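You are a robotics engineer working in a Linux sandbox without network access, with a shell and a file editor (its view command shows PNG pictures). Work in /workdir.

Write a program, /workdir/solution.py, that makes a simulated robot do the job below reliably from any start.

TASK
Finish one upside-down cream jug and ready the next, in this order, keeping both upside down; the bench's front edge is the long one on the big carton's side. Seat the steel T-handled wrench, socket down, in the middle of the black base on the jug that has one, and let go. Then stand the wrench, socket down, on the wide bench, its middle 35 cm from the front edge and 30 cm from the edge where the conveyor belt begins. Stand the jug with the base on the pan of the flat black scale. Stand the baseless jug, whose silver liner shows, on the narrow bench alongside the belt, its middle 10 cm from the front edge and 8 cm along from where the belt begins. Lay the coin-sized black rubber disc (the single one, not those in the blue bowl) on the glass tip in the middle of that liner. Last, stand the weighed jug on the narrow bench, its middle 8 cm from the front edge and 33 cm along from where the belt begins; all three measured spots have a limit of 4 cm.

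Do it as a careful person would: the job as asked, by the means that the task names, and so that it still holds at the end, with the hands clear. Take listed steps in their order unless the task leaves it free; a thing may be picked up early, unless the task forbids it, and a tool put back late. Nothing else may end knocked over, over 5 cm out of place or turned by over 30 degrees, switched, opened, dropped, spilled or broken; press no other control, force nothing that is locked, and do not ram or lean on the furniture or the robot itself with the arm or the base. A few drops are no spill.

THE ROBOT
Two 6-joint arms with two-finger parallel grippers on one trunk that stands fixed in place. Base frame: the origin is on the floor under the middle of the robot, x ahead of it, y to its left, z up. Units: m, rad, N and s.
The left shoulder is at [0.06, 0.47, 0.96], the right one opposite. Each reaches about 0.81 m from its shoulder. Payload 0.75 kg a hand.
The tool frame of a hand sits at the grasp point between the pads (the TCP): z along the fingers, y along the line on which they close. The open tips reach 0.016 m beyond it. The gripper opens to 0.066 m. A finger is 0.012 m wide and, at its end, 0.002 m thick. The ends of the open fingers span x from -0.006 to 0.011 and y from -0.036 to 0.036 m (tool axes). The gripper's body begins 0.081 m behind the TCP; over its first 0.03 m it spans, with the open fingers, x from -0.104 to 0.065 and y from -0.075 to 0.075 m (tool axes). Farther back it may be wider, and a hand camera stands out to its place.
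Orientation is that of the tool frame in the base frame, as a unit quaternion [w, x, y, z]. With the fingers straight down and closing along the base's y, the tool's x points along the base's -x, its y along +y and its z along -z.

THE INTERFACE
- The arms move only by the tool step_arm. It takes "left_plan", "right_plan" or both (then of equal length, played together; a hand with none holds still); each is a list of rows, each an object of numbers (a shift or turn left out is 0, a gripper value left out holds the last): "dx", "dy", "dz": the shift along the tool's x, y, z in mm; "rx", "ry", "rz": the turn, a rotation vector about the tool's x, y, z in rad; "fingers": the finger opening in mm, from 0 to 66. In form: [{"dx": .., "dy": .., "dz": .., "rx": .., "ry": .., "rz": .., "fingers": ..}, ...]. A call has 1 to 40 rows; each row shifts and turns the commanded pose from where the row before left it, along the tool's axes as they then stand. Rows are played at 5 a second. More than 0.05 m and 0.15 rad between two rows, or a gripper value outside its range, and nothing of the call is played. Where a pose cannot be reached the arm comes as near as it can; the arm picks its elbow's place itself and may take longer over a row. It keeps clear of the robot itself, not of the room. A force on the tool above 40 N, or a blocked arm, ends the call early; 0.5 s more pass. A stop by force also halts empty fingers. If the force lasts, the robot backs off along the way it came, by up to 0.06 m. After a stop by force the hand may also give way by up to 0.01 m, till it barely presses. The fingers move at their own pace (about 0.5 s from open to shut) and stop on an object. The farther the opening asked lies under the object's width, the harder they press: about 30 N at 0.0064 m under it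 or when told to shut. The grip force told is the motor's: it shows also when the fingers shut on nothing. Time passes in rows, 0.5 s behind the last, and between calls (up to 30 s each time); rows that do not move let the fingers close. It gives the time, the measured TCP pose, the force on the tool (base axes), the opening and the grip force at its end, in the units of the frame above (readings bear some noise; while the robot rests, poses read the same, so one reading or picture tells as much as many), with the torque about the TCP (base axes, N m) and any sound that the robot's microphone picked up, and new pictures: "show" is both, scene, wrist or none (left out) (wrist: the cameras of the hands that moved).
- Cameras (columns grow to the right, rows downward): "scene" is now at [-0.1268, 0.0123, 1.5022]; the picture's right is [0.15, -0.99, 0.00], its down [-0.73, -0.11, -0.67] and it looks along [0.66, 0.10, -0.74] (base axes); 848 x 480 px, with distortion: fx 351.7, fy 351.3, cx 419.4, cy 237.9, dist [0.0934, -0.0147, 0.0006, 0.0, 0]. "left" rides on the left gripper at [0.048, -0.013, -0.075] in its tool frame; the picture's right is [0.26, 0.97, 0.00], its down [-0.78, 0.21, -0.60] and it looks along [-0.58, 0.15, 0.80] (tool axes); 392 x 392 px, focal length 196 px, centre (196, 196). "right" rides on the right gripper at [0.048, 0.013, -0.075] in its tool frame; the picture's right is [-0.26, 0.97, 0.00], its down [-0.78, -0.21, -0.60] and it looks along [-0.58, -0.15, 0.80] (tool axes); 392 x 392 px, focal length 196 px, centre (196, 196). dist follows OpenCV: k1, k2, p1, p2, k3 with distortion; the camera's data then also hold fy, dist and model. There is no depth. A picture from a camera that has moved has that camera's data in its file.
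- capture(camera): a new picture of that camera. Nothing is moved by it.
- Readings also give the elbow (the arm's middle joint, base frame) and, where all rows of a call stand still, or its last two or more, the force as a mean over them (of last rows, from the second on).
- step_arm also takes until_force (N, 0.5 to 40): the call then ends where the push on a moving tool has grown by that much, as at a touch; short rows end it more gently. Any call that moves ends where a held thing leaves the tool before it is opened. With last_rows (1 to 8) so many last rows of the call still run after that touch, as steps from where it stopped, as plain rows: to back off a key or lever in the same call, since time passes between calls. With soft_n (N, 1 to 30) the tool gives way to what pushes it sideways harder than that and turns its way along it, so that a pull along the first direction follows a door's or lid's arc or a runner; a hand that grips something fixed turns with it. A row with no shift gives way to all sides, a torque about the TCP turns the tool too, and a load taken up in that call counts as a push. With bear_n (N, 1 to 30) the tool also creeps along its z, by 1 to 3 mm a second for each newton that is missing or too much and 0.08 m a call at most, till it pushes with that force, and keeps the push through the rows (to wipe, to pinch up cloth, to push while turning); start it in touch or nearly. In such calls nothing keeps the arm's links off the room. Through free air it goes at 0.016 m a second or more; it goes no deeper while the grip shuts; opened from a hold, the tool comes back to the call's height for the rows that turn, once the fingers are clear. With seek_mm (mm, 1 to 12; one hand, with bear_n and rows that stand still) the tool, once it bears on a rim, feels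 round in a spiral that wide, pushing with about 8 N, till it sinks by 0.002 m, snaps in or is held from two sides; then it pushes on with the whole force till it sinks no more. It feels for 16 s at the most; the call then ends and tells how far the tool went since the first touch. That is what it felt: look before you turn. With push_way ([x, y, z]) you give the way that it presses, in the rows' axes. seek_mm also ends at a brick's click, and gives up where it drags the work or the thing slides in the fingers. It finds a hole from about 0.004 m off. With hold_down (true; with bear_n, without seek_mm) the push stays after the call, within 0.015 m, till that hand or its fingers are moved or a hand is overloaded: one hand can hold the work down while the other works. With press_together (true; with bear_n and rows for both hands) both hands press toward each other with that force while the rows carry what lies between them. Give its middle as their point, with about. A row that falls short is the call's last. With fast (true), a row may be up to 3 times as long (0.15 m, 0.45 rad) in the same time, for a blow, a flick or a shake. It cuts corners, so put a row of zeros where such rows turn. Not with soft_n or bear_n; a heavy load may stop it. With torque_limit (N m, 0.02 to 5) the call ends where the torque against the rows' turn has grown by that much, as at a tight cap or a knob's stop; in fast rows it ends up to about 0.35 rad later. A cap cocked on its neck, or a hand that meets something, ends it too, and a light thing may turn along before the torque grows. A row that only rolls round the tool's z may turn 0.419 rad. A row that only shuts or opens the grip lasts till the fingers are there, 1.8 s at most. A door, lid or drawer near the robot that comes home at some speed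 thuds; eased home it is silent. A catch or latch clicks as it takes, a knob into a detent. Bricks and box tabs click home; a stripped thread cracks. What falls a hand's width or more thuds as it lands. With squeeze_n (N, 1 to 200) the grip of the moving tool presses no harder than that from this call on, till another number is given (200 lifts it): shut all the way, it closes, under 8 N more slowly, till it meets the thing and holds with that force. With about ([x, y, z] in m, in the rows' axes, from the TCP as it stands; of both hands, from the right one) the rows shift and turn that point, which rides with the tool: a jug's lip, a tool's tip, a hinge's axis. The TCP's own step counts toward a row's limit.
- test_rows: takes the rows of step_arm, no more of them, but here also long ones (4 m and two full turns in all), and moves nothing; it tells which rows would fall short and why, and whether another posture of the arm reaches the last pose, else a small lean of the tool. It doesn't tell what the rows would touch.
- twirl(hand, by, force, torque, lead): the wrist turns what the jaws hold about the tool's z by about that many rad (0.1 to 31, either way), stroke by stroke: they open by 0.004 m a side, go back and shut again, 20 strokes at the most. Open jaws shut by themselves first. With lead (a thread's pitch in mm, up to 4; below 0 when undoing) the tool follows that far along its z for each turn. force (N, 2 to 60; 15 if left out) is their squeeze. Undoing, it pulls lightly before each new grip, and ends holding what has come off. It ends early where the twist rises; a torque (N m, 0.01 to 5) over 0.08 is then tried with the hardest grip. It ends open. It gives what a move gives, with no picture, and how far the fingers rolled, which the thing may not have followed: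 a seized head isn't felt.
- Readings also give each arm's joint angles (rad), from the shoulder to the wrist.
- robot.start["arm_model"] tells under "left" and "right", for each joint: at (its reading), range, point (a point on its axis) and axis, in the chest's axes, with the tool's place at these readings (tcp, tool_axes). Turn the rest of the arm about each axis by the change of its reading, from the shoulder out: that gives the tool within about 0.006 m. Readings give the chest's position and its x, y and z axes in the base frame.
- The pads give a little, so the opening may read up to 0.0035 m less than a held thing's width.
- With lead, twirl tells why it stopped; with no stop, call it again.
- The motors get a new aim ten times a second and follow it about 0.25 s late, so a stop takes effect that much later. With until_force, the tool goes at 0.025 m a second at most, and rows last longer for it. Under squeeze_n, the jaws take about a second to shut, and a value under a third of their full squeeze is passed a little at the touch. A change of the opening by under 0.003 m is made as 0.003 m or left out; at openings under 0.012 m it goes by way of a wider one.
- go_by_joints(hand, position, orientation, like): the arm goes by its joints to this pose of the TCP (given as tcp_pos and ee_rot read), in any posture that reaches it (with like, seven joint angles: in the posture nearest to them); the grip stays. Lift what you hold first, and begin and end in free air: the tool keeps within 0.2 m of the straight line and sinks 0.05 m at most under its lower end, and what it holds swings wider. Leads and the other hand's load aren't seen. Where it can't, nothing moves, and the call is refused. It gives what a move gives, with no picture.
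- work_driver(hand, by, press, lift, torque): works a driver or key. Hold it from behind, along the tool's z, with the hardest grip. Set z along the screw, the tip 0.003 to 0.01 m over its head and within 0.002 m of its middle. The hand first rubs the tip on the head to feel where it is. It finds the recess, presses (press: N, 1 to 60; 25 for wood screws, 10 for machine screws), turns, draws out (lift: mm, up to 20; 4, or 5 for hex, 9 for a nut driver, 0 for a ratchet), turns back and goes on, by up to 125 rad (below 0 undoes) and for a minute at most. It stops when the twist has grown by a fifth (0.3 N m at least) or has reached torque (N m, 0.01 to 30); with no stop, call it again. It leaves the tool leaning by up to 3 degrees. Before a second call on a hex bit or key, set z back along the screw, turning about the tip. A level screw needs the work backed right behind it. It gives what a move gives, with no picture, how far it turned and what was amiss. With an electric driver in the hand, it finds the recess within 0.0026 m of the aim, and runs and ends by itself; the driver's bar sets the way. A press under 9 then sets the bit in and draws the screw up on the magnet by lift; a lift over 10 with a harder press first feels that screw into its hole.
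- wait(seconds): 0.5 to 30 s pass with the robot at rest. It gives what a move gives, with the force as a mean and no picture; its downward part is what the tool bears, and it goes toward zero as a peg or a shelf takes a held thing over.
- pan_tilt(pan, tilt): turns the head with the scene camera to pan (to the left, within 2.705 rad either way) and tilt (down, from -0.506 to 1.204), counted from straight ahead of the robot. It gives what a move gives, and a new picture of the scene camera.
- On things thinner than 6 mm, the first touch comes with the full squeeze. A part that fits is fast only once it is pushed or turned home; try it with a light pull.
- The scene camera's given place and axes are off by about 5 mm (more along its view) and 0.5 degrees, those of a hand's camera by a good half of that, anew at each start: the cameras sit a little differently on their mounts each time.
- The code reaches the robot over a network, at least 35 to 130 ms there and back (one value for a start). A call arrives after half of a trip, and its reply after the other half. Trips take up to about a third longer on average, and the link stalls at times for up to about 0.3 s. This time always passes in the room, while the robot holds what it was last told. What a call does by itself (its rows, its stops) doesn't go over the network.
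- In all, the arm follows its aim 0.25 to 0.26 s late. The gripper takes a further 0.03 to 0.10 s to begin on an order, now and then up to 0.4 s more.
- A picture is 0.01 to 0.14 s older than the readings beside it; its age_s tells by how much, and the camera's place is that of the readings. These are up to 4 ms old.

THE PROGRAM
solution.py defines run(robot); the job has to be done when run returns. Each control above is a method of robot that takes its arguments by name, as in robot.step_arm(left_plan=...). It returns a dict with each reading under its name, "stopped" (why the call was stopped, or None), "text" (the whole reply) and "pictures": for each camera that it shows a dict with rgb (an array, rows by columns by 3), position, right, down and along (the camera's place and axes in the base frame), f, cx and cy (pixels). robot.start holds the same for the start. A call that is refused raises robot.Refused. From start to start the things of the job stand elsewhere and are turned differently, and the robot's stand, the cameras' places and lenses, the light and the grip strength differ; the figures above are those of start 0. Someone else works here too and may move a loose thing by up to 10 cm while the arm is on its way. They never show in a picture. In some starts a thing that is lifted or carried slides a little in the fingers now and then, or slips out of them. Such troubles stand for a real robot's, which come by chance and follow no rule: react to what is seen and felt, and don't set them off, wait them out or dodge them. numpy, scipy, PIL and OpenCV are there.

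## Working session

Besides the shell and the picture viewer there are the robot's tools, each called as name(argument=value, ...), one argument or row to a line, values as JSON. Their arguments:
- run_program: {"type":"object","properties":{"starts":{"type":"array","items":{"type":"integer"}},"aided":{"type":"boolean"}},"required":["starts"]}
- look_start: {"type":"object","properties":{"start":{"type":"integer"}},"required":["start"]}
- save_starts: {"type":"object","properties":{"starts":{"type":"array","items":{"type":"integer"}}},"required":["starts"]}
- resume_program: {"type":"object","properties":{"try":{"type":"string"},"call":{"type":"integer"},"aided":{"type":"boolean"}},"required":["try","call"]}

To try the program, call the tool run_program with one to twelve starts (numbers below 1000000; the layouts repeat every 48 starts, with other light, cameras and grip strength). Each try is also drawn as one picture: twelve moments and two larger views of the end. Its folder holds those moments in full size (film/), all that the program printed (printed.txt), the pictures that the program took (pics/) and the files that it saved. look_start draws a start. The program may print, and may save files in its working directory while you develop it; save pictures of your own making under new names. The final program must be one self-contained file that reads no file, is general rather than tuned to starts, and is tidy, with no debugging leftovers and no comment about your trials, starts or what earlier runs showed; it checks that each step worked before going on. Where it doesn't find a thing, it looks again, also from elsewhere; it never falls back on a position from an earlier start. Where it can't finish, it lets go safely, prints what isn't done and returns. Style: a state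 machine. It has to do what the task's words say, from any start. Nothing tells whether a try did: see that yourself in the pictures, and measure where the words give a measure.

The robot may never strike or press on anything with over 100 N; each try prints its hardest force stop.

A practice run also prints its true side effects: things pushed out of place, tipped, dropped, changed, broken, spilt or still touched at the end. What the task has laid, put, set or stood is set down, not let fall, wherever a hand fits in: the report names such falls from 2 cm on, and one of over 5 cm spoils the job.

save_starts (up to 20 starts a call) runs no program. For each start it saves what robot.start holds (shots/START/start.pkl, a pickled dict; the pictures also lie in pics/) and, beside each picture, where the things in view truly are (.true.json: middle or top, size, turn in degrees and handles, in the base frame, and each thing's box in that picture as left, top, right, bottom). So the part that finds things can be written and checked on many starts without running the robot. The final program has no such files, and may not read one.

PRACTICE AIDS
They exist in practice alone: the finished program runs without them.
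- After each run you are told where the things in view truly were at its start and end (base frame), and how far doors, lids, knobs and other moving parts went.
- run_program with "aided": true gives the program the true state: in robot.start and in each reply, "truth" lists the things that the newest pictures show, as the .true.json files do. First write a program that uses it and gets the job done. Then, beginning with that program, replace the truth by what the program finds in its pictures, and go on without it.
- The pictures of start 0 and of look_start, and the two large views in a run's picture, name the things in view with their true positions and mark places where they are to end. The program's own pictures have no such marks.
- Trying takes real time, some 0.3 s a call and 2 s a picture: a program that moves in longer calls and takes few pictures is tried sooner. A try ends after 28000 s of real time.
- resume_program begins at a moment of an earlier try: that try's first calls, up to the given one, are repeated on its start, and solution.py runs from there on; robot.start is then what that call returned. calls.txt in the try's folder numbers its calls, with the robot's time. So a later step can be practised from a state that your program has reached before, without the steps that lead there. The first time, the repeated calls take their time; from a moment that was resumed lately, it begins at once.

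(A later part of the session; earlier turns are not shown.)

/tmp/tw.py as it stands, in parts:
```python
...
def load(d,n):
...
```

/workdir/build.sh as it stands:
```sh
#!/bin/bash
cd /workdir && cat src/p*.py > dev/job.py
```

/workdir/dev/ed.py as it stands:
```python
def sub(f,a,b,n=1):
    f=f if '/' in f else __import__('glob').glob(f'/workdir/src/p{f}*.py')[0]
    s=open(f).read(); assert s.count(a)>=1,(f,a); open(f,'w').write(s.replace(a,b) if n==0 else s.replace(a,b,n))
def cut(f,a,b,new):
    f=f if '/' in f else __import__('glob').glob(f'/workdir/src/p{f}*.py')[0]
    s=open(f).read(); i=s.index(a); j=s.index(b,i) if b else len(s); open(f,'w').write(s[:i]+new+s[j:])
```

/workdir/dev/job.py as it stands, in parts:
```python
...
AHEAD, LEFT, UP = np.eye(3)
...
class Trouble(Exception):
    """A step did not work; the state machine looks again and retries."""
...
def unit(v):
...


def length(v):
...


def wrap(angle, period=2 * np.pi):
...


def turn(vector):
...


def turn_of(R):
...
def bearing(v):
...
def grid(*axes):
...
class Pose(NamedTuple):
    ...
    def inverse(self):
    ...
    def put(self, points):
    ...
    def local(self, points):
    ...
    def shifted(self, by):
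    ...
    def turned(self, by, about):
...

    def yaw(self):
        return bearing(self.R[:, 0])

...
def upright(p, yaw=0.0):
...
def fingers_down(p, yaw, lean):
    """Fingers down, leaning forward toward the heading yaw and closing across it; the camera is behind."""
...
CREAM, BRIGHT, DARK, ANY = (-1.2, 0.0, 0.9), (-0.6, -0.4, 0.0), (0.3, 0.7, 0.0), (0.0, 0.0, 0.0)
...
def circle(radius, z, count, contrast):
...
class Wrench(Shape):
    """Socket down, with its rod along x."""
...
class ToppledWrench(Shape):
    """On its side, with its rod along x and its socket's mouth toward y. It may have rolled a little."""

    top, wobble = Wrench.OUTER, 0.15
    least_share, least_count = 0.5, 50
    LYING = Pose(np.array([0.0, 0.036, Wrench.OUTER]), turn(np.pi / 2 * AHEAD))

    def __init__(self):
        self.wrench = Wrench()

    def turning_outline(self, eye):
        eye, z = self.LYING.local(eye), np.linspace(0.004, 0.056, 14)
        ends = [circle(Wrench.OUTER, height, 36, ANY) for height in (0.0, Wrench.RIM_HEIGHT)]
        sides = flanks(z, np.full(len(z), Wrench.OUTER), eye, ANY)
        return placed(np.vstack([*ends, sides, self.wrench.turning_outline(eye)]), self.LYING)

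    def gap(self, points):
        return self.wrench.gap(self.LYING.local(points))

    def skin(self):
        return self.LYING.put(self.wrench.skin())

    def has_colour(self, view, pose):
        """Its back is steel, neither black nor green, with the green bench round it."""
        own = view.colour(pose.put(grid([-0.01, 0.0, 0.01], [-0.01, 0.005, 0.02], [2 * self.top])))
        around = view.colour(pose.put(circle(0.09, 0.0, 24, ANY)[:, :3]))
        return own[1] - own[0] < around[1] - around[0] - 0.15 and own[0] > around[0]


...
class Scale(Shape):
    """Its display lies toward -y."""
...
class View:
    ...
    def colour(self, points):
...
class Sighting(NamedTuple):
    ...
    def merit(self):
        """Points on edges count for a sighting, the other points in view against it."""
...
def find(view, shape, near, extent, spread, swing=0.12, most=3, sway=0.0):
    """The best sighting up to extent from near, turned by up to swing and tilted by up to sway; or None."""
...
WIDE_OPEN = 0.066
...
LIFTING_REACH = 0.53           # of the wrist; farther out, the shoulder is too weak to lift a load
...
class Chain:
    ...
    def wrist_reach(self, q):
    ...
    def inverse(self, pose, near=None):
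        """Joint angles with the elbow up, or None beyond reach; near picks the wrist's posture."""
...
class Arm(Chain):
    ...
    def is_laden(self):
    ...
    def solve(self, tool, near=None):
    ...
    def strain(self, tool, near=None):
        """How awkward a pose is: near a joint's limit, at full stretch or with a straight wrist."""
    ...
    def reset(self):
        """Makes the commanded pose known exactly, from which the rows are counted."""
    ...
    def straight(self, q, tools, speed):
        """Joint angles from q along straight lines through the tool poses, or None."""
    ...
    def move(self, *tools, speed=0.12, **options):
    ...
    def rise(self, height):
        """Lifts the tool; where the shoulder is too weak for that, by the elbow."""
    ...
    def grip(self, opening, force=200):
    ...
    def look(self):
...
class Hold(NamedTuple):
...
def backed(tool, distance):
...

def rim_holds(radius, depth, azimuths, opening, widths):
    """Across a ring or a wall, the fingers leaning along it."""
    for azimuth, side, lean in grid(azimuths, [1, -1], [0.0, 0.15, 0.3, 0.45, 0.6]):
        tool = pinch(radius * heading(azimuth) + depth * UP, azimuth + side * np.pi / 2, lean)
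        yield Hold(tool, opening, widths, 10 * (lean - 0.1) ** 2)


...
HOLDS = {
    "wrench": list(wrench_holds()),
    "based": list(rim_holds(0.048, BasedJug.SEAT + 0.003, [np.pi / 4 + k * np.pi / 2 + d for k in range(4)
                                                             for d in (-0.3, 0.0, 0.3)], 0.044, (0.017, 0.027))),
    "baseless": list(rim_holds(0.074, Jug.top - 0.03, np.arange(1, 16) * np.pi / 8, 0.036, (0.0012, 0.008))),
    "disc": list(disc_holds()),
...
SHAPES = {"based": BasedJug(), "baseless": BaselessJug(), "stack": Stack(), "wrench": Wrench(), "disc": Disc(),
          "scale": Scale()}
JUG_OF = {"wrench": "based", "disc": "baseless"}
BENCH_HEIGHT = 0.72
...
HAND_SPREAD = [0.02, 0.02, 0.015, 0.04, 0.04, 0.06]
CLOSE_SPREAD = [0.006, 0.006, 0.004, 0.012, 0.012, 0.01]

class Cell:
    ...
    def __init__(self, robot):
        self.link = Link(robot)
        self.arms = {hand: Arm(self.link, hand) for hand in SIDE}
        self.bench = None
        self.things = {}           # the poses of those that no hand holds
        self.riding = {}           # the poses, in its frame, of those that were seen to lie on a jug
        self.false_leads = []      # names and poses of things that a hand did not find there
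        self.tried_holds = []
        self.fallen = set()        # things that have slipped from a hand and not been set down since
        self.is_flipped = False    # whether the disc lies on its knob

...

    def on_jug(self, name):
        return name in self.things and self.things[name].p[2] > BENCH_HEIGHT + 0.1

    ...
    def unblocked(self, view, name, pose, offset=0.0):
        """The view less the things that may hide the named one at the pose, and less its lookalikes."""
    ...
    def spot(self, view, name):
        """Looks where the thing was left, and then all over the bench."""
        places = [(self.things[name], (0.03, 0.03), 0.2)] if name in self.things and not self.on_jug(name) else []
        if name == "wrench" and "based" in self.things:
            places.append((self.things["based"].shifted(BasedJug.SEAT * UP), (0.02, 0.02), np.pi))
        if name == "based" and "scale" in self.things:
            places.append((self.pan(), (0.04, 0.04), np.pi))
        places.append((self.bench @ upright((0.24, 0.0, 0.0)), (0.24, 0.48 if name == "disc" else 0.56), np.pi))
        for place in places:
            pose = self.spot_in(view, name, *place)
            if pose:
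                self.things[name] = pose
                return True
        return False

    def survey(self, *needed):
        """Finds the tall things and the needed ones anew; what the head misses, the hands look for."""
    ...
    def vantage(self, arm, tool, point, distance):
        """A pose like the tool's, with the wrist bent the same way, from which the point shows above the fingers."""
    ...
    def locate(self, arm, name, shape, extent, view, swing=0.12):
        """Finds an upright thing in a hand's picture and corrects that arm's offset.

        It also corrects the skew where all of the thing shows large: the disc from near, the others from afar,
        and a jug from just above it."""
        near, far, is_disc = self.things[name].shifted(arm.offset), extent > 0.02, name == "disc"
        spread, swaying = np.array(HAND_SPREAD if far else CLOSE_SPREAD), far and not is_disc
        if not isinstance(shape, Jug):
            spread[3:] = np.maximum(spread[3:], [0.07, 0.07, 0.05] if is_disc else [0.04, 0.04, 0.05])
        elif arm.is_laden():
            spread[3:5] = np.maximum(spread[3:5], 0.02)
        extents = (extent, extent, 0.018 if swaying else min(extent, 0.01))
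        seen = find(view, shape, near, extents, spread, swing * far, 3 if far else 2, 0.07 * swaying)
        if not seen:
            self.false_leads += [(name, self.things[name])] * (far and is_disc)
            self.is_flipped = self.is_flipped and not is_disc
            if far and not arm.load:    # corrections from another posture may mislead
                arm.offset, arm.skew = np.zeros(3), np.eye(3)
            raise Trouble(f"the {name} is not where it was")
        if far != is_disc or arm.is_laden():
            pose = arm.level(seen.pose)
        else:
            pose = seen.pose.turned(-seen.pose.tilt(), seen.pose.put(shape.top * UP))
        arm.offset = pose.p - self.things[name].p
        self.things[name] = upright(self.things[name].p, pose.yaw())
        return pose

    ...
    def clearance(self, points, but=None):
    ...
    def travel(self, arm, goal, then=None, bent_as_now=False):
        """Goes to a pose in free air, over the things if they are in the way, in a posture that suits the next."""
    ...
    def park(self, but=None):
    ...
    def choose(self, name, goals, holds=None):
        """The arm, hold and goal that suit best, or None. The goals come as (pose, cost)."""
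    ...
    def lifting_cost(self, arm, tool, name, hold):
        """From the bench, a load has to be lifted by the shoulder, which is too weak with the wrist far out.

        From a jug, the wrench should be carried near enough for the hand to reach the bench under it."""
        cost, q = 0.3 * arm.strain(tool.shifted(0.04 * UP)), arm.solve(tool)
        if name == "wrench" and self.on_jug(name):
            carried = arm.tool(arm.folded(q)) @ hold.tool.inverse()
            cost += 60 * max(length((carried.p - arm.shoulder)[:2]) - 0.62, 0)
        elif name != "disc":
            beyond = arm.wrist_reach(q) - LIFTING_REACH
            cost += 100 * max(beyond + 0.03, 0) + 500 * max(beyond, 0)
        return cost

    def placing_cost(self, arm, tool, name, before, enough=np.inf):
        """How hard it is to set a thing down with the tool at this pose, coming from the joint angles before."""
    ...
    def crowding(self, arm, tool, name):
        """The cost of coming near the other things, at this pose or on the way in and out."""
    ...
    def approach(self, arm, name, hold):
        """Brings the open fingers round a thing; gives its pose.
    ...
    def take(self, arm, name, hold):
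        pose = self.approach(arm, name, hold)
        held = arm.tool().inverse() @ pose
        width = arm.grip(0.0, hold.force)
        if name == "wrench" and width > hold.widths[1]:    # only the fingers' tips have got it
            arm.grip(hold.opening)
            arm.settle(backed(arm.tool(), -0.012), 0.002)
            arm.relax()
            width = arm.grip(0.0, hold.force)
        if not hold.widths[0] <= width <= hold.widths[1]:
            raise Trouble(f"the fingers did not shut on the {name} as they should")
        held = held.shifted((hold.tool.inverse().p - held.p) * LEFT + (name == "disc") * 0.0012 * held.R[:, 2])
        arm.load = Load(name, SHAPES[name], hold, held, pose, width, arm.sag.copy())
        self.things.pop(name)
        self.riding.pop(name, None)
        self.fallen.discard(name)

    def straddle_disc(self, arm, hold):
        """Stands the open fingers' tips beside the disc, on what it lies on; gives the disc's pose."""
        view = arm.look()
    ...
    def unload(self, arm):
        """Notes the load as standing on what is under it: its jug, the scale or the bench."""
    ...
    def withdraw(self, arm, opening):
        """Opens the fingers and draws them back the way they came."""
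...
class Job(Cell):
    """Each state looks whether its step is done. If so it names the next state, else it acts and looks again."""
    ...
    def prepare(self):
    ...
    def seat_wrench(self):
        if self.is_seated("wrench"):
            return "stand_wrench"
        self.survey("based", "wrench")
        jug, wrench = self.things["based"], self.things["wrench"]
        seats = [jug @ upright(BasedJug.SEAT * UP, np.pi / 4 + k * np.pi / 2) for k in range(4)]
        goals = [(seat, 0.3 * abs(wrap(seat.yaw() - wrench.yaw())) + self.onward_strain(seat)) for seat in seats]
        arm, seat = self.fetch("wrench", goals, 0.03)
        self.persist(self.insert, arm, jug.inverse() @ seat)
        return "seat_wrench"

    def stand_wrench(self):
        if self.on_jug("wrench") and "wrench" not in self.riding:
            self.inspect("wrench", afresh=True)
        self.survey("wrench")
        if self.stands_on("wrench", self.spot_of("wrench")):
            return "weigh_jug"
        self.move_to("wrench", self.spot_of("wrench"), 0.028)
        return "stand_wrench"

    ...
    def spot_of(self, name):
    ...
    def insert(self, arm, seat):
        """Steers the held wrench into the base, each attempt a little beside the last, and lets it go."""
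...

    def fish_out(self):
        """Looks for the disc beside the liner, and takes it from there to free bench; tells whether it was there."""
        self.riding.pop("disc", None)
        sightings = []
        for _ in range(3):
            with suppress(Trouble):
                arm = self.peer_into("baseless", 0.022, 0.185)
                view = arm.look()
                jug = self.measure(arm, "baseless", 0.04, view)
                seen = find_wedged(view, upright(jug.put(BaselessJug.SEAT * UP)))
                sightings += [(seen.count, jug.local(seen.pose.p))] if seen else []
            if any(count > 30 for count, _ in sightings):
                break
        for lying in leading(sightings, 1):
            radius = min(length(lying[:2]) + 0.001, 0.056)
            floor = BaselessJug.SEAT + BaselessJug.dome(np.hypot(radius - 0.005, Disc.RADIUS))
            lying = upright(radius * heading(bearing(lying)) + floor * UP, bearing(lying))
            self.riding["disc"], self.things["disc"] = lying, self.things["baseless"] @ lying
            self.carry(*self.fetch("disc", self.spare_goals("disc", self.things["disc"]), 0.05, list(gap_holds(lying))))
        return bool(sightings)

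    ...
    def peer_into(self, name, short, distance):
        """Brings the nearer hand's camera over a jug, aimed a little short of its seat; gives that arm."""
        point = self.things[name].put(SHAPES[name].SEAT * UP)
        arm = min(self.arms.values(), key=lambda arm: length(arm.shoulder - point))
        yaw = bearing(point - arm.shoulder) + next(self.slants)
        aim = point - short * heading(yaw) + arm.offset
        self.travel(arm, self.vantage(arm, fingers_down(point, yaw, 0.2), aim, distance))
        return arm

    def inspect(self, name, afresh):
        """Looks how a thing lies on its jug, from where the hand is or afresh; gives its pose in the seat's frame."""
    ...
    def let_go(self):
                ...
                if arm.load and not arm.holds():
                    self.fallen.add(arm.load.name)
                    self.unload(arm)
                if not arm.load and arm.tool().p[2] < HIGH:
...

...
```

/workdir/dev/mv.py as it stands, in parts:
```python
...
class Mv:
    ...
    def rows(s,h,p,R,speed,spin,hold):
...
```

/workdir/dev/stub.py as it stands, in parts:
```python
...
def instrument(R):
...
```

View /workdir/view/a.png

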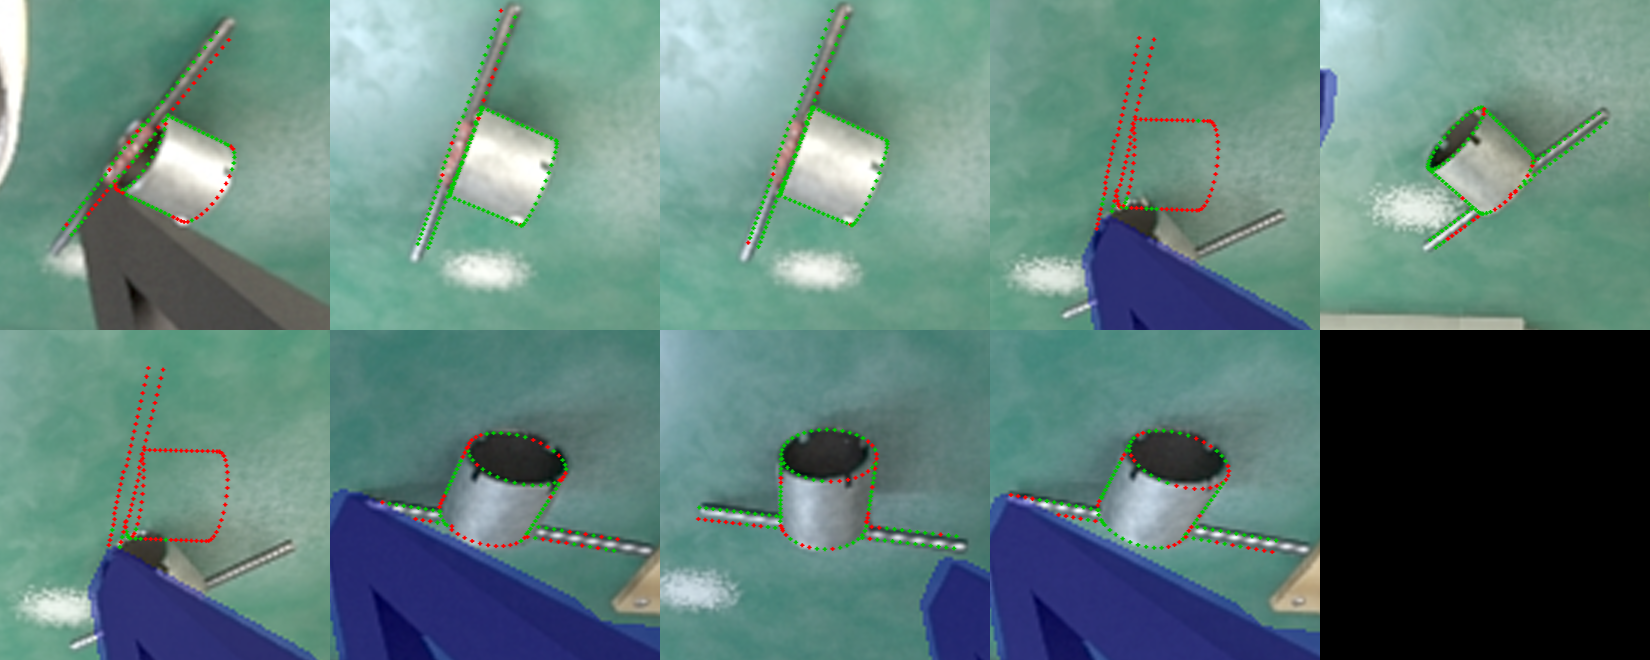

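```bash
cd /workdir; PYTHONPATH=dev python3 - <<'E'
from ed import *
sub('1','''"""On its side, with its rod along x and its socket's mouth toward y. It may have rolled a little."""''','''"""On its side, with its rod along x and the socket's mouth over the origin. It may have rolled a little."""''')
sub('1','LYING = Pose(np.array([0.0, 0.036, Wrench.OUTER]), turn(np.pi / 2 * AHEAD))','LYING = Pose(Wrench.OUTER * UP, turn(np.pi / 2 * AHEAD))')
sub('1','''[-0.01, 0.005, 0.02], [2 * self.top])))
        around = view.colour(pose.put(circle(0.09, 0.0, 24, ANY)[:, :3]))''','''[-0.045, -0.03, -0.015], [2 * self.top])))
        around = view.colour(pose.put(circle(0.09, 0.0, 24, ANY)[:, :3] - 0.03 * LEFT))''')
sub('4','''def rim_holds(''','''def toppled_holds():
    """On the rod beside the socket, leaning across the rod and along it."""
    for end, across, along, way in grid([1, -1], np.linspace(-0.6, 0.9, 7), np.linspace(-0.7, 0.7, 7), [1, -1]):
        z = turn(across * AHEAD) @ turn(along * LEFT) @ -UP
        y, rod = way * unit(np.cross(AHEAD, z)), np.array([0.062 * end, -Wrench.ROD_HEIGHT, Wrench.OUTER])
        tool = Pose(rod + 0.003 * z, np.column_stack([np.cross(y, z), y, z]))
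        yield Hold(tool, 0.046, (0.002, 0.012), 1.5 * abs(along), parting=0.012)


def rim_holds(''')
sub('4','''    "based": list(''','''    "toppled": list(toppled_holds()),
    "based": list(''')
sub('5','''          "scale": Scale()}''','''          "scale": Scale(), "toppled": ToppledWrench()}''')
sub('5','''        self.is_flipped = False    # whether''','''        self.crash = None          # the place over which the wrench has slipped, till it is taken again
        self.is_flipped = False    # whether''')
sub('5','''np.maximum(spread[3:], [0.07, 0.07, 0.05] if is_disc else [0.04, 0.04, 0.05])''','''np.maximum(spread[3:], [shape.wobble, shape.wobble, 0.05])''')
sub('5','''        if far != is_disc or arm.is_laden():
            pose = arm.level''','''        if name == "toppled":
            arm.offset, self.things[name] = seen.pose.p - self.things[name].p, Pose(self.things[name].p, seen.pose.R)
            return seen.pose
        if far != is_disc or arm.is_laden():
            pose = arm.level''')
sub('5','''        self.fallen.discard(name)

    def straddle''','''        self.fallen.discard(name)
        self.crash = None

    def straddle''')
sub('5','''        places.append((self.bench @ upright((0.24, 0.0, 0.0)), (0.24, 0.48 if name == "disc" else 0.56), np.pi))''',
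'''        along, half = {"disc": (0.0, 0.48), "wrench": (0.05, 0.51)}.get(name, (0.0, 0.56))    # off the spare bases
        places.append((self.bench @ upright((0.24, along, 0.0)), (0.24, half), np.pi))''')
sub('6','''            return "stand_wrench"
        self.survey("based", "wrench")''','''            return "stand_wrench"
        if self.right_wrench():
            return "seat_wrench"
        self.survey("based", "wrench")''')
sub('6','''            self.inspect("wrench", afresh=True)
''','''            self.inspect("wrench", afresh=True)
        if self.right_wrench():
            return "stand_wrench"
''')
sub('6','''    def fish_out(self):''','''    def find_toppled(self):
        """The pose of the wrench if it lies on its side near where it has slipped, or None."""
        arm = min(self.arms.values(), key=lambda arm: length(arm.shoulder - self.crash))
        near, yaw = upright(self.crash + arm.offset), bearing(self.crash - arm.shoulder) + 0.4 * next(self.slants)
        with suppress(Trouble):
            self.park(but=arm)
            self.travel(arm, self.vantage(arm, fingers_down(near.p, yaw, 0.25), near.p, 0.42))
            view = self.unblocked(arm.look(), "wrench", near, arm.offset)
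            lying, standing = (find(view, SHAPES[name], near, (0.12, 0.12, 0), SLIP_SPREAD, np.pi, 5)
                               for name in ("toppled", "wrench"))
            if lying and (not standing or lying.merit() > standing.merit()):
                return Pose(np.r_[(lying.pose.p - arm.offset)[:2], BENCH_HEIGHT], lying.pose.R)
        return None

    def righting_goals(self, pose):
        """Tipped over the edge of its socket's mouth; or else, at a cost, dragged to where that is easier."""
        skin = SHAPES["toppled"].skin() + 0.005 * UP
        outward = min((pose.p - arm.shoulder for arm in self.arms.values()), key=length) * [1, 1, 0]
        goals = [(pose.turned(1.5 * unit(np.cross(UP, pose.R[:, 1])), pose.p), 0.0)]
        for by, *shift in grid(np.linspace(-1.6, 1.6, 9), *[[-0.05, 0.0, 0.05]] * 2, [0.0]):
            way = [pose.turned(s * by * UP, pose.p).shifted(s * np.array(shift)) for s in (0.25, 0.5, 0.75, 1.0)]
            goal, askew = way[-1], abs(wrap(way[-1].yaw() - bearing(outward), np.pi))
            if (min(self.clearance(step.put(skin), "toppled") for step in way) > 0.002
                    and self.bench.local(goal.p)[0] > 0.08 and (by or any(shift))):
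                room = self.clearance(goal.p + np.outer([0.2], UP), "toppled")
                far = length(outward + shift) - 0.56
                goals.append((goal, 9 + 4 * askew + 0.5 * abs(by) + 30 * max(far, 0) + 40 * max(0.16 - room, 0)))
        return goals

    def right_wrench(self):
        """Turns the wrench toward standing, without lifting it, if it has toppled; tells whether it had."""
        pose = self.crash is not None and "wrench" not in self.riding and self.find_toppled()
        if not pose:
            return False
        self.things.pop("wrench", None)
        self.things["toppled"], self.crash = pose, pose.p
        try:
            choice = self.choose("toppled", self.righting_goals(pose))
            if not choice:
                raise Trouble("no hand can turn the toppled wrench")
            arm, hold, goal = choice
            change, pose = pose.inverse() @ goal, self.approach(arm, "toppled", hold)
            if not hold.widths[0] <= arm.grip(0.0, hold.force) <= hold.widths[1]:
                raise Trouble("the fingers did not shut on the toppled wrench as they should")
            way = [pose @ Pose(s * change.p, turn(s * turn_of(change.R))) for s in np.arange(1, 7) / 6]
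            arm.move(*[step.shifted(0.005 * UP) @ hold.tool for step in way], speed=0.06)
            self.withdraw(arm, hold.opening + hold.parting)
        finally:
            self.things["wrench"] = upright(self.things.pop("toppled").p, pose.yaw())
        return True

    def fish_out(self):''')
sub('6','''                    self.fallen.add(arm.load.name)
                    self.unload(arm)''','''                    name = arm.load.name
                    self.fallen.add(name)
                    self.unload(arm)
                    self.crash = np.r_[self.things[name].p[:2], BENCH_HEIGHT] if name == "wrench" else None''')
sub('5','''CLOSE_SPREAD =''','''SLIP_SPREAD = [0.02, 0.02, 0.015, 0.15, 0.15, 0.06]
CLOSE_SPREAD =''')
E
./build.sh; cat > dev/exp_top.py <<'E'
import sys; sys.path.insert(0,'/workdir/dev')
import numpy as np, rec, job, stub, traceback
from job import *
def run(robot):
    sys.stdout=open('out.txt','w',buffering=1)
    import shutil; shutil.copy('/workdir/dev/job.py','job.py')
    R=rec.Rec(robot); stub.instrument(R); J=Job(R)
    try:
        a=J.arms['left']; a.reset(); a.grip(0.05); a.move(backed(a.tool(),0.05),speed=0.06); a.reset(); a.rise(0.1); a.grip(WIDE_OPEN)
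        a.move(fingers_down((0.36,0.45,1.15),0,0.4),speed=.15)
        J.prepare(); J.survey('based')
        J.things['wrench']=J.spot_of('wrench'); J.crash=J.spot_of('wrench').p; J.fallen.add('wrench')
        J.prepare=lambda:'stand_wrench'; J.weigh_jug=lambda:'done'; job.MOST_TRIES=6; J.give_up=lambda:None
        J.run()
    except Exception: traceback.print_exc(file=sys.stdout)
    sys.stdout=sys.__stdout__
    print(''.join(l for l in open('out.txt') if l[0] not in ' #')[-700:])
E
cat > /tmp/tc.py <<'E'
import sys; sys.path.insert(0,'/workdir/dev')
from seen import *
import time
class Rb: start={}; Refused=Exception
L=rec.load('/workdir/runs/054_start168'); Rb.start=L[0][2]
J=Job(Rb)
for fx,by,wx,wy in ((.3,.05,.669,.36),(.25,.05,.70,.37),(.35,0,.70,.33),(.3,.1,.6,.35)):
  J.bench=upright((fx,by,.72)); J.things={'baseless':upright((fx+.175,by+.09,.72),-.2),'based':upright((fx+.078,by-.172,.72),1.36)}
  for yaw in np.radians([-28,17,62,107,152,197,242,287]):
    p=upright((wx,wy,.72),yaw); out=[]; t=time.time()
    for k in range(3):
        J.things['toppled']=p; c=J.choose('toppled',J.righting_goals(p))
        if not c: out.append('NONE'); break
        a,h,g=c; z=(p@h.tool).R[:,2]; z1=(g@h.tool).R[:,2]
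        path=a.straight(a.solve(p@h.tool),[p@Pose(s*(p.inverse()@g).p,turn(s*turn_of((p.inverse()@g).R)))@h.tool for s in np.arange(1,7)/6],.06)
        up=abs(g.R[2,2])<.5
        out.append(f"{'UP' if up else 'drag %d %s'%(np.degrees(wrap(g.yaw()-p.yaw())),((g.p-p.p)[:2]*100).round())} z{z.round(1)}>{z1.round(1)} {'ok' if path else 'NOPATH'}")
        if up: break
        p=g
    print(wx,round(np.degrees(yaw)),' | '.join(out),f'{time.time()-t:.0f}s',flush=True)
E
timeout 200 ./py /tmp/tc.py
```

```text
0.669 -28 drag 22 [-5.  5.] z[ 0.3  0.  -1. ]>[ 0.2  0.1 -1. ] ok | UP z[ 0.2  0.1 -1. ]>[ 0.1 -1.  -0.2] NOPATH 0s
0.669 17 drag -22 [-5.  5.] z[ 0.4 -0.5 -0.8]>[ 0.2 -0.6 -0.8] ok | UP z[ 0.3  0.4 -0.9]>[ 0.1 -0.9 -0.4] NOPATH 0s
0.669 62 NONE 0s
0.669 107 drag 68 [-5.  5.] z[ 0.6 -0.1 -0.8]>[ 0.3  0.5 -0.8] ok | UP z[ 0.2 -0.8 -0.6]>[ 0.3  0.5 -0.8] NOPATH 0s
0.669 152 drag 22 [-5.  5.] z[ 0.4 -0.1 -0.9]>[ 0.5  0.  -0.9] ok | drag 0 [-5.  0.] z[ 0.   0.1 -1. ]>[ 0.   0.1 -1. ] ok | UP z[-0.1 -0.8 -0.6]>[ 0.1  0.6 -0.8] NOPATH 1s
0.669 197 drag -22 [-5.  5.] z[ 0.3 -0.1 -1. ]>[ 0.2 -0.2 -1. ] ok | drag 0 [-5. -5.] z[ 0.   0.3 -0.9]>[ 0.   0.3 -0.9] ok | drag 0 [0. 5.] z[ 0.   0.1 -1. ]>[ 0.   0.1 -1. ] ok 1s
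0.669 242 drag -68 [-5.  0.] z[ 0.3 -0.2 -0.9]>[-0.  -0.4 -0.9] ok | drag 0 [-5.  5.] z[ 0.2  0.1 -1. ]>[ 0.2  0.1 -1. ] ok | UP z[-0.1 -0.8 -0.6]>[ 0.1  0.6 -0.8] NOPATH 1s
0.669 287 drag 68 [-5.  5.] z[ 0.2 -0.2 -1. ]>[ 0.2  0.1 -1. ] ok | UP z[ 0.2  0.1 -1. ]>[ 0.2 -1.  -0.2] NOPATH 0s
0.7 -28 drag 22 [-5.  0.] z[ 0.4 -0.3 -0.9]>[ 0.4 -0.1 -0.9] ok | drag 0 [-5.  0.] z[ 0.2 -0.1 -1. ]>[ 0.2 -0.1 -1. ] ok | drag 0 [-5.  5.] z[-0.  -0.1 -1. ]>[-0.  -0.1 -1. ] ok 1s
0.7 17 drag -22 [-5.  0.] z[ 0.6 -0.4 -0.7]>[ 0.4 -0.5 -0.7] ok | drag 0 [-5.  0.] z[ 0.2 -0.1 -1. ]>[ 0.2 -0.1 -1. ] ok | drag 0 [-5.  5.] z[-0.  -0.1 -1. ]>[-0.  -0.1 -1. ] ok 1s
0.7 62 NONE 0s
0.7 107 NONE 0s
0.7 152 drag 22 [-5.  0.] z[ 0.6  0.2 -0.7]>[ 0.5  0.5 -0.7] ok | drag 0 [-5.  0.] z[ 0.2  0.1 -1. ]>[ 0.2  0.1 -1. ] ok | drag 0 [-5.  5.] z[ 0.   0.1 -1. ]>[ 0.   0.1 -1. ] ok 1s
0.7 197 drag -22 [-5.  0.] z[ 0.5  0.  -0.9]>[ 0.4 -0.2 -0.9] ok | drag 0 [-5.  0.] z[ 0.2  0.1 -1. ]>[ 0.2  0.1 -1. ] ok | drag 0 [-5.  5.] z[ 0.   0.1 -1. ]>[ 0.   0.1 -1. ] ok 1s
0.7 242 drag -68 [-5. -5.] z[ 0.4  0.  -0.9]>[ 0.2 -0.4 -0.9] ok | drag 0 [-5.  5.] z[ 0.2  0.1 -1. ]>[ 0.2  0.1 -1. ] ok | drag 0 [-5.  5.] z[ 0.   0.1 -1. ]>[ 0.   0.1 -1. ] ok 1s
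0.7 287 drag 68 [-5.  5.] z[ 0.4 -0.1 -0.9]>[ 0.3  0.4 -0.9] ok | drag 0 [-5. -5.] z[ 0.2 -0.1 -1. ]>[ 0.2 -0.1 -1. ] ok | drag 0 [-5.  5.] z[-0.  -0.1 -1. ]>[-0.  -0.1 -1. ] ok 1s
0.7 -28 drag 22 [-5.  5.] z[ 0.4 -0.3 -0.9]>[ 0.4 -0.1 -0.9] ok | UP z[ 0.3  0.4 -0.9]>[ 0.2 -0.9 -0.4] NOPATH 0s
0.7 17 drag -22 [-5.  5.] z[ 0.6 -0.4 -0.7]>[ 0.4 -0.5 -0.7] ok | UP z[ 0.3  0.4 -0.9]>[ 0.1 -0.9 -0.4] NOPATH 0s
0.7 62 NONE 0s
0.7 107 NONE 0s
0.7 152 drag 22 [-5.  5.] z[ 0.6  0.2 -0.7]>[ 0.5  0.5 -0.7] ok | UP z[ 0.2 -0.8 -0.6]>[ 0.3  0.5 -0.8] NOPATH 0s
0.7 197 drag -22 [-5.  0.] z[ 0.3 -0.3 -0.9]>[ 0.2 -0.4 -0.9] ok | drag 0 [-5.  5.] z[ 0.2  0.1 -1. ]>[ 0.2  0.1 -1. ] ok | UP z[ 0.2 -0.8 -0.6]>[ 0.3  0.5 -0.8] NOPATH 1s
0.7 242 drag -68 [-5.  0.] z[ 0.4  0.  -0.9]>[ 0.2 -0.4 -0.9] ok | drag 0 [-5.  5.] z[ 0.2  0.1 -1. ]>[ 0.2  0.1 -1. ] ok | UP z[ 0.1 -0.8 -0.6]>[ 0.3  0.5 -0.8] NOPATH 1s
0.7 287 drag 45 [-5.  5.] z[ 0.4  0.1 -0.9]>[ 0.2  0.3 -0.9] ok | UP z[ 0.8  0.1 -0.6]>[ 0.3 -0.8 -0.5] NOPATH 0s
0.6 -28 drag 22 [0. 5.] z[-0.1 -0.6 -0.8]>[ 0.2 -0.6 -0.8] ok | drag 0 [0. 5.] z[-0.  -0.3 -0.9]>[-0.  -0.3 -0.9] ok | UP z[ 0.2  0.1 -1. ]>[ 0.1 -1.  -0.2] NOPATH 1s
0.6 17 drag -22 [0. 5.] z[ 0.6 -0.4 -0.7]>[ 0.4 -0.5 -0.7] ok | drag 0 [0. 5.] z[-0.  -0.3 -0.9]>[-0.  -0.3 -0.9] ok | UP z[ 0.2  0.1 -1. ]>[ 0.1 -1.  -0.2] NOPATH 1s
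0.6 62 drag -68 [-5.  5.] z[ 0.4 -0.5 -0.8]>[-0.3 -0.5 -0.8] ok | drag 0 [5. 0.] z[-0.  -0.3 -0.9]>[-0.  -0.3 -0.9] ok | drag 0 [0. 5.] z[-0.  -0.3 -0.9]>[-0.  -0.3 -0.9] ok 1s
0.6 107 drag 68 [0. 5.] z[ 0.5  0.2 -0.8]>[ 0.   0.6 -0.8] ok | drag 0 [0. 5.] z[ 0.   0.1 -1. ]>[ 0.   0.1 -1. ] ok | UP z[ 0.2 -0.8 -0.6]>[ 0.3  0.5 -0.8] NOPATH 1s
0.6 152 drag 22 [0. 5.] z[ 0.2  0.3 -0.9]>[ 0.   0.3 -0.9] ok | drag 0 [0. 5.] z[ 0.   0.1 -1. ]>[ 0.   0.1 -1. ] ok | UP z[ 0.2 -0.8 -0.6]>[ 0.3  0.5 -0.8] NOPATH 1s
0.6 197 drag -22 [0. 5.] z[-0.   0.1 -1. ]>[ 0.   0.1 -1. ] ok | drag 0 [0. 5.] z[ 0.   0.1 -1. ]>[ 0.   0.1 -1. ] ok | UP z[ 0.2 -0.8 -0.6]>[ 0.3  0.5 -0.8] NOPATH 1s
0.6 242 drag -68 [0. 5.] z[ 0.1  0.4 -0.9]>[ 0.5  0.  -0.9] ok | drag 0 [0. 5.] z[ 0.   0.1 -1. ]>[ 0.   0.1 -1. ] ok | UP z[ 0.1 -0.8 -0.6]>[ 0.3  0.5 -0.8] NOPATH 1s
0.6 287 drag 45 [0. 5.] z[-0.1 -0.  -1. ]>[-0.  -0.1 -1. ] ok | UP z[ 0.8  0.1 -0.6]>[ 0.3 -0.8 -0.5] NOPATH 1s
```

```bash
cd /workdir; cat > /tmp/tc2.py <<'E'
import sys; sys.path.insert(0,'/workdir/dev')
from seen import *
class Rb: start={}; Refused=Exception
L=rec.load('/workdir/runs/054_start168'); Rb.start=L[0][2]
J=Job(Rb); a=J.arms['left']
J.bench=upright((.3,.05,.72)); J.things={}
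for x,yaw in ((.62,-6),(.62,174),(.67,-28),(.67,20),(.67,132)):
    p=upright((x,.40,.72),np.radians(yaw)); J.things['toppled']=p; g=J.righting_goals(p)[0][0]; ch=p.inverse()@g; rows=[]
    for h in HOLDS['toppled']:
        T=[p@Pose(s*ch.p,turn(s*turn_of(ch.R)))@h.tool for s in np.arange(7)/6]
        q=a.solve(T[0])
        if q is None: continue
        Q=[q]
        for t in T[1:]:
            Q.append(a.solve(t,Q[-1]) if Q[-1] is not None else None)
        if any(k is None for k in Q): continue
        rows.append((a.strain(T[0])+a.strain(T[-1],Q[-2]),J.lifting_cost(a,T[0],'toppled',h),J.placing_cost(a,T[-1],'toppled',q),J.crowding(a,T[0],'toppled'),min(map(margin,Q)),T[0].R[:,2],np.degrees(Q[0]),np.degrees(Q[3]),np.degrees(Q[-1]),bool(a.straight(q,T[1:],.06))))
    print(x,yaw,len(rows))
    for r in sorted(rows,key=lambda r:r[0])[:4]: print('  ',np.round(r[:5],2),r[5].round(2)*10,*[k.round() for k in r[6:9]],r[9])
E
./py /tmp/tc2.py
```

```text
0.62 -6 88
   [0.6 0.1 1.7 0.  0.3] [ 2.9  5.6 -7.7] [ 29.  51.  80. -47.  60.  47.] [ 8. 36. 93.  8. 38. -3.] [-14.  48.  84.  57.  66. -47.] True
   [0.7 0.  inf 0.  0.3] [ 2.7  3.5 -9. ] [ 24.  45.  86. -35.  48.  39.] [  2.  37.  93.  32.  42. -24.] [-17.  55.  79.  66.  77. -50.] True
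   [0.9 1.1 0.3 0.6 0.2] [ 3.1  7.3 -6. ] [ 32.  57.  74. -55.  73.  49.] [ 14.  36.  92. -16.  41.  18.] [-10.  42.  88.  46.  55. -41.] True
   [1.  0.1 7.3 1.3 0.3] [ 5.2  6.5 -5.6] [ 33.  53.  88. -70.  62.  63.] [ 15.  32. 104. -33.  21.  35.] [-10.  38. 100.  66.  42. -60.] True
0.62 174 82
   [0.6 0.1 0.5 6.4 0.4] [ 1.7 -6.1 -7.7] [-15.  49.  83.  48.  58. -46.] [ 7. 36. 93. -9. 38.  7.] [ 28.  49.  82. -56.  68.  47.] True
   [0.8 0.2 0.3 inf 0.2] [ 1.5 -7.8 -6. ] [-18.  56.  77.  57.  70. -50.] [  1.  36.  93.  15.  40. -15.] [ 24.  43.  86. -45.  57.  42.] True
   [0.8 0.  0.9 0.  0.2] [ 1.9 -4.  -9. ] [-10.  44.  88.  36.  46. -38.] [ 13.  37.  92. -32.  43.  26.] [ 31.  56.  76. -64.  79.  49.] True
   [1.  0.1 7.4 inf 0.3] [ 3.7 -7.4 -5.6] [-19.  51.  91.  73.  60. -65.] [  1.  32. 105.  31.  20. -31.] [ 25.  39.  99. -64.  44.  60.] True
0.67 -28 22
   [0.8 0.1 inf 4.  0.3] [ 8.5  2.3 -4.8] [ 22.  47. 108.  50. -44. -84.] [   3.   36.  103.   84.   10. -109.] [-14.  52.  75.  63.  57. -68.] False
   [0.9 0.1 inf 4.  0.3] [ 8.5  2.3 -4.8] [ 22.  47. 108.  50. -44.  96.] [  3.  36. 103.  84.  10.  71.] [-14.  52.  75.  63.  57. 112.] False
   [1.6 0.1 inf 0.2 0.2] [ 7.9  1.1 -6.1] [ 18.  43. 109.  45. -29. -74.] [ -1.  38.  98.  70.  24. -88.] [-16.  59.  67.  67.  70. -60.] False
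   [1.9 0.1 inf 0.2 0.2] [ 7.9  1.1 -6.1] [ 18.  43. 109.  45. -29. 106.] [-1. 38. 98. 70. 24. 92.] [-16.  59.  67.  67.  70. 120.] False
0.67 20 54
   [0.7 1.3 8.5 0.  0.3] [ 5.7  3.3 -7.6] [ 25.  54.  75. -56.  40.  83.] [ 11.  40. 103. -10. -14.  55.] [ -5.  51. 109. -38. -64.  94.] False
   [0.7 1.3 8.5 0.  0.3] [ 5.7  3.3 -7.6] [ 25.  54.  75. -56.  40. -97.] [  11.   40.  103.  -10.  -14. -125.] [ -5.  51. 109. -38. -64. -86.] False
   [1.7 8.1 5.8 0.  0.2] [ 5.  5. -7.] [ 28.  60.  64. -55.  55.  72.] [ 14.  39.  99. -98.   9. 137.] [ -3.  45. 111. -38. -49.  87.] False
   [1.9 8.1 5.9 0.  0.2] [ 5.  5. -7.] [  28.   60.   64.  -55.   55. -108.] [ 14.  39.  99. -98.   9. -43.] [ -3.  45. 111. -38. -49. -93.] False
0.67 132 44
   [1.3 1.6 inf inf 0.1] [ 5.3 -1.3 -8.4] [ -5.  52.  74.  25.  24. 102.] [  6.  46. 103.  30. -37.  87.] [ 14.  65. 100.  28. -91.  76.] False
   [1.3 1.6 inf inf 0.1] [ 5.3 -1.3 -8.4] [ -5.  52.  74.  25.  24. -78.] [  6.  46. 103.  30. -37. -93.] [  14.   65.  100.   28.  -91. -104.] False
   [ 2.  15.7  inf  inf  0.2] [ 3.7 -2.7 -8.9] [ -8.  58.  60.  27.  45. -73.] [  4.  42. 100.  33. -18. -93.] [ 15.  57. 106.  31. -77. -99.] False
   [ 2.  15.7  inf  inf  0.2] [ 3.7 -2.7 -8.9] [ -8.  58.  60.  27.  45. 107.] [  4.  42. 100.  33. -18.  87.] [ 15.  57. 106.  31. -77.  81.] False
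```

```bash
cd /workdir; PYTHONPATH=dev python3 - <<'E'
from ed import *
sub('4','np.linspace(-0.6, 0.9, 7), np.linspace(-0.7, 0.7, 7)','np.linspace(-0.9, 0.9, 10), np.linspace(-0.6, 0.6, 7)')
sub('5','''        elif name != "disc":
            beyond''','''        elif name not in ("disc", "toppled"):
            beyond''')
sub('5','''    def on_jug(self, name):''','''    def nearer(self, point):
        return min(self.arms.values(), key=lambda arm: length(arm.shoulder - point))

    def on_jug(self, name):''')
sub('6','''        arm = min(self.arms.values(), key=lambda arm: length(arm.shoulder - point))
''','''        arm = self.nearer(point)
''')
sub('6','''arm = min(self.arms.values(), key=lambda arm: length(arm.shoulder - self.crash))''','arm = self.nearer(self.crash)')
sub('0','''    def yaw(self):''','''    def steps(self):
        """Even steps toward this pose from its frame's origin."""
        return [Pose(s * self.p, turn(s * turn_of(self.R))) for s in np.linspace(0, 1, 7)]

    def yaw(self):''')
cut('6','    def righting_goals(self, pose):','    def fish_out(self):','''    def tipping(self, pose):
        """The arm, hold and goal for tipping the toppled wrench over the edge of its mouth, or None."""
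        arm, tipped, holds = self.nearer(pose.p), Pose(np.zeros(3), turn(-1.5 * AHEAD)), []
        tipped = tipped._replace(R=turn(1.5 * unit(np.cross(pose.R[2], LEFT))))
        for hold in HOLDS["toppled"]:
            first, *way = [pose.shifted(arm.offset) @ step @ hold.tool for step in tipped.steps()]
            path = arm.strain(first) < 8 and arm.straight(arm.solve(first), way, 0.1)
            if path and all(abs(q[4]) > 0.25 and arm.wrist_reach(q) < LIFTING_REACH for q in path):
                holds.append(hold)
        return self.choose("toppled", [(pose @ tipped, 0.0)], holds) if holds else None

    def dragging(self, pose):
        """The same for dragging it to where tipping is easier: nearer, in the clear, its rod along the arm."""
        skin, goals = SHAPES["toppled"].skin() + 0.005 * UP, []
        for by, *shift in grid(np.linspace(-1.6, 1.6, 13), *[np.linspace(-0.08, 0.08, 5)] * 2, [0.0]):
            goal = pose.turned(by * UP, pose.p).shifted(shift)
            outward = (goal.p - self.nearer(pose.p).shoulder) * [1, 1, 0]
            askew, across = abs(wrap(goal.yaw() - bearing(outward), np.pi)), goal.R[:, 1]
            if askew < 0.6 and self.bench.local(goal.p)[0] > min(self.bench.local(pose.p)[0], 0.3) - 0.001:
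                way = np.vstack([(pose @ step).put(skin) for step in (pose.inverse() @ goal).steps()[2:]])
                sides = goal.p + np.outer([-0.19, -0.1, 0.1, 0.17], across) - 0.05 * unit(outward) + 0.1 * UP
                cost = 6 * askew + 40 * abs(length(outward) - 0.53) + 60 * max(0.07 - self.clearance(sides, "toppled"), 0)
                goals += [(goal, cost + 0.5 * abs(by))] * bool(self.clearance(way, "toppled") > 0.002)
        return self.choose("toppled", goals)

    def right_wrench(self):
        """Turns the wrench toward standing, without lifting it, if it has toppled; tells whether it had."""
        pose = self.crash is not None and "wrench" not in self.riding and self.find_toppled()
        if not pose:
            return False
        self.things.pop("wrench", None)
        self.things["toppled"], self.crash = pose, pose.p
        try:
            choice = self.tipping(pose) or self.dragging(pose)
            if not choice:
                raise Trouble("no hand can turn the toppled wrench")
            arm, hold, goal = choice
            seen = self.approach(arm, "toppled", hold).shifted(0.005 * UP)
            if not hold.widths[0] <= arm.grip(0.0, hold.force) <= hold.widths[1]:
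                raise Trouble("the fingers did not shut on the toppled wrench as they should")
            arm.move(*[seen @ step @ hold.tool for step in (pose.inverse() @ goal).steps()[1:]], speed=0.06)
            self.things["toppled"], self.crash = goal, goal.p
            self.withdraw(arm, hold.opening + hold.parting)
        finally:
            self.things["wrench"] = upright(self.things.pop("toppled").p, pose.yaw())
        return True

''')
sub('6','''        arm, tipped, holds = self.nearer(pose.p), Pose(np.zeros(3), turn(-1.5 * AHEAD)), []
        tipped = tipped._replace(R=turn(1.5 * unit(np.cross(pose.R[2], LEFT))))
''','''        arm, holds = self.nearer(pose.p), []
        tipped = Pose(np.zeros(3), turn(1.5 * unit(np.cross(pose.R[2], LEFT))))
''')
E
./build.sh; sed -i 's/c=J.choose(.toppled.,J.righting_goals(p))/c=J.tipping(p) or J.dragging(p)/; s/(\.3,\.05,\.669,\.36),(\.25,\.05,\.70,\.37),(\.35,0,\.70,\.33),(\.3,\.1,\.6,\.35)/(.3,.05,.669,.36),(.25,.05,.70,.37),(.35,0,.72,.30)/' /tmp/tc.py; timeout 280 ./py /tmp/tc.py
```

```text
0.669 -28 drag 30 [-4.  4.] z[ 0.1 -0.2 -1. ]>[ 0.2 -0.1 -1. ] ok | UP z[ 0.4  0.1 -0.9]>[ 0.4 -0.9 -0.2] ok 1s
0.669 17 drag 0 [-4.  8.] z[ 0.3 -0.4 -0.9]>[ 0.3 -0.4 -0.9] ok | UP z[ 0.2  0.2 -1. ]>[ 0.5 -0.9 -0.2] ok 1s
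0.669 62 drag -45 [-4.  8.] z[ 0.6 -0.3 -0.8]>[ 0.2 -0.6 -0.8] ok | UP z[ 0.2  0.1 -1. ]>[ 0.5 -0.9 -0.2] ok 1s
0.669 107 drag 76 [-4.  8.] z[ 0.6  0.2 -0.8]>[-0.   0.6 -0.8] ok | drag 15 [0. 0.] z[-0.   0.1 -1. ]>[-0.   0.1 -1. ] ok | drag 0 [0. 0.] z[-0.   0.1 -1. ]>[-0.   0.1 -1. ] ok 2s
0.669 152 drag 45 [-4.  8.] z[ 0.4  0.3 -0.9]>[ 0.   0.5 -0.9] ok | drag 0 [0. 0.] z[-0.   0.1 -1. ]>[-0.   0.1 -1. ] ok | drag 0 [0. 0.] z[-0.   0.1 -1. ]>[-0.   0.1 -1. ] ok 2s
0.669 197 drag 0 [-4.  8.] z[ 0.2 -0.  -1. ]>[ 0.2 -0.  -1. ] ok | drag 0 [0. 0.] z[-0.   0.1 -1. ]>[-0.   0.1 -1. ] ok | drag 0 [0. 0.] z[-0.   0.1 -1. ]>[-0.   0.1 -1. ] ok 2s
0.669 242 drag -45 [-4.  8.] z[ 0.2  0.1 -1. ]>[ 0.2 -0.  -1. ] ok | drag 0 [0. 0.] z[-0.   0.1 -1. ]>[-0.   0.1 -1. ] ok | drag 0 [0. 0.] z[-0.   0.1 -1. ]>[-0.   0.1 -1. ] ok 2s
0.669 287 drag 76 [-4.  4.] z[ 0.1  0.  -1. ]>[-0.   0.1 -1. ] ok | UP z[ 0.4  0.1 -0.9]>[ 0.4 -0.9 -0.2] ok 1s
0.7 -28 drag 15 [-8.  0.] z[ 0.2 -0.  -1. ]>[ 0.2  0.1 -1. ] ok | drag 15 [-4.  0.] z[-0.  -0.1 -1. ]>[ 0.  -0.1 -1. ] ok | drag 0 [0. 0.] z[ 0.  -0.1 -1. ]>[ 0.  -0.1 -1. ] ok 2s
0.7 17 drag -30 [-8. -4.] z[ 0.5 -0.3 -0.8]>[ 0.3 -0.5 -0.8] ok | drag 15 [-4.  4.] z[-0.  -0.1 -1. ]>[ 0.  -0.1 -1. ] ok | drag 0 [0. 0.] z[ 0.  -0.1 -1. ]>[ 0.  -0.1 -1. ] ok 2s
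0.7 62 drag -45 [-8.  0.] z[ 0.6 -0.3 -0.8]>[ 0.2 -0.6 -0.8] ok | UP z[ 0.2  0.1 -1. ]>[ 0.5 -0.9 -0.2] ok 1s
0.7 107 drag 61 [-8. -4.] z[ 0.7 -0.  -0.7]>[ 0.3  0.6 -0.7] ok | drag 15 [-4.  4.] z[ 0.   0.1 -1. ]>[-0.   0.1 -1. ] ok | drag 0 [0. 0.] z[ 0.  -0.1 -1. ]>[ 0.  -0.1 -1. ] ok 2s
0.7 152 drag 15 [-8. -4.] z[ 0.6  0.2 -0.8]>[ 0.5  0.3 -0.8] ok | drag 15 [-4.  4.] z[ 0.   0.1 -1. ]>[-0.   0.1 -1. ] ok | drag 0 [0. 0.] z[ 0.  -0.1 -1. ]>[ 0.  -0.1 -1. ] ok 2s
0.7 197 drag 0 [-8.  0.] z[ 0.2 -0.  -1. ]>[ 0.2 -0.  -1. ] ok | drag -15 [-4.  0.] z[ 0.  -0.1 -1. ]>[ 0.  -0.1 -1. ] ok | drag 0 [0. 0.] z[ 0.  -0.1 -1. ]>[ 0.  -0.1 -1. ] ok 2s
0.7 242 drag -45 [-8.  0.] z[ 0.3 -0.1 -1. ]>[ 0.1 -0.3 -1. ] ok | drag -15 [-4.  0.] z[ 0.  -0.1 -1. ]>[ 0.  -0.1 -1. ] ok | drag 0 [0. 0.] z[ 0.  -0.1 -1. ]>[ 0.  -0.1 -1. ] ok 2s
0.7 287 drag 61 [-8.  0.] z[ 0.2 -0.2 -1. ]>[ 0.2  0.1 -1. ] ok | drag 15 [-4.  0.] z[-0.  -0.1 -1. ]>[ 0.  -0.1 -1. ] ok | drag 0 [0. 0.] z[ 0.  -0.1 -1. ]>[ 0.  -0.1 -1. ] ok 2s
0.72 -28 drag 15 [-4.  4.] z[ 0.4 -0.1 -0.9]>[ 0.4  0.  -0.9] ok | drag 30 [0. 8.] z[ 0.4 -0.2 -0.9]>[ 0.4  0.  -0.9] ok | drag 0 [0. 0.] z[ 0.5 -0.1 -0.9]>[ 0.5 -0.1 -0.9] ok 1s
0.72 17 drag -15 [-4.  4.] z[ 0.5 -0.3 -0.8]>[ 0.4 -0.4 -0.8] ok | drag 15 [0. 8.] z[ 0.4 -0.3 -0.9]>[ 0.5 -0.1 -0.9] ok | drag 0 [0. 0.] z[ 0.5 -0.1 -0.9]>[ 0.5 -0.1 -0.9] ok 1s
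0.72 62 NONE 0s
0.72 107 drag 61 [-4.  4.] z[ 0.8  0.  -0.6]>[ 0.4  0.7 -0.6] ok | drag 30 [0. 4.] z[ 0.4 -0.2 -0.9]>[ 0.4  0.  -0.9] ok | drag 0 [0. 0.] z[ 0.2 -0.  -1. ]>[ 0.2 -0.  -1. ] ok 1s
0.72 152 drag 45 [-4.  8.] z[ 0.6 -0.  -0.8]>[ 0.5  0.4 -0.8] ok | drag 0 [0. 0.] z[ 0.2 -0.  -1. ]>[ 0.2 -0.  -1. ] ok | drag 0 [0. 0.] z[ 0.2 -0.  -1. ]>[ 0.2 -0.  -1. ] ok 1s
0.72 197 drag 0 [-4.  8.] z[ 0.4  0.  -0.9]>[ 0.4  0.  -0.9] ok | drag 0 [0. 0.] z[ 0.2 -0.  -1. ]>[ 0.2 -0.  -1. ] ok | drag 0 [0. 0.] z[ 0.2 -0.  -1. ]>[ 0.2 -0.  -1. ] ok 1s
0.72 242 drag -45 [-4.  4.] z[ 0.4 -0.2 -0.9]>[ 0.1 -0.5 -0.9] ok | drag 0 [0. 4.] z[ 0.2 -0.  -1. ]>[ 0.2 -0.  -1. ] ok | drag 0 [0. 0.] z[ 0.2 -0.  -1. ]>[ 0.2 -0.  -1. ] ok 2s
0.72 287 drag 61 [-4.  4.] z[ 0.2 -0.3 -0.9]>[ 0.4  0.  -0.9] ok | drag 15 [0. 0.] z[ 0.4 -0.2 -0.9]>[ 0.4 -0.1 -0.9] ok | drag 15 [0. 8.] z[ 0.4 -0.2 -0.9]>[ 0.5 -0.1 -0.9] ok 1s
```

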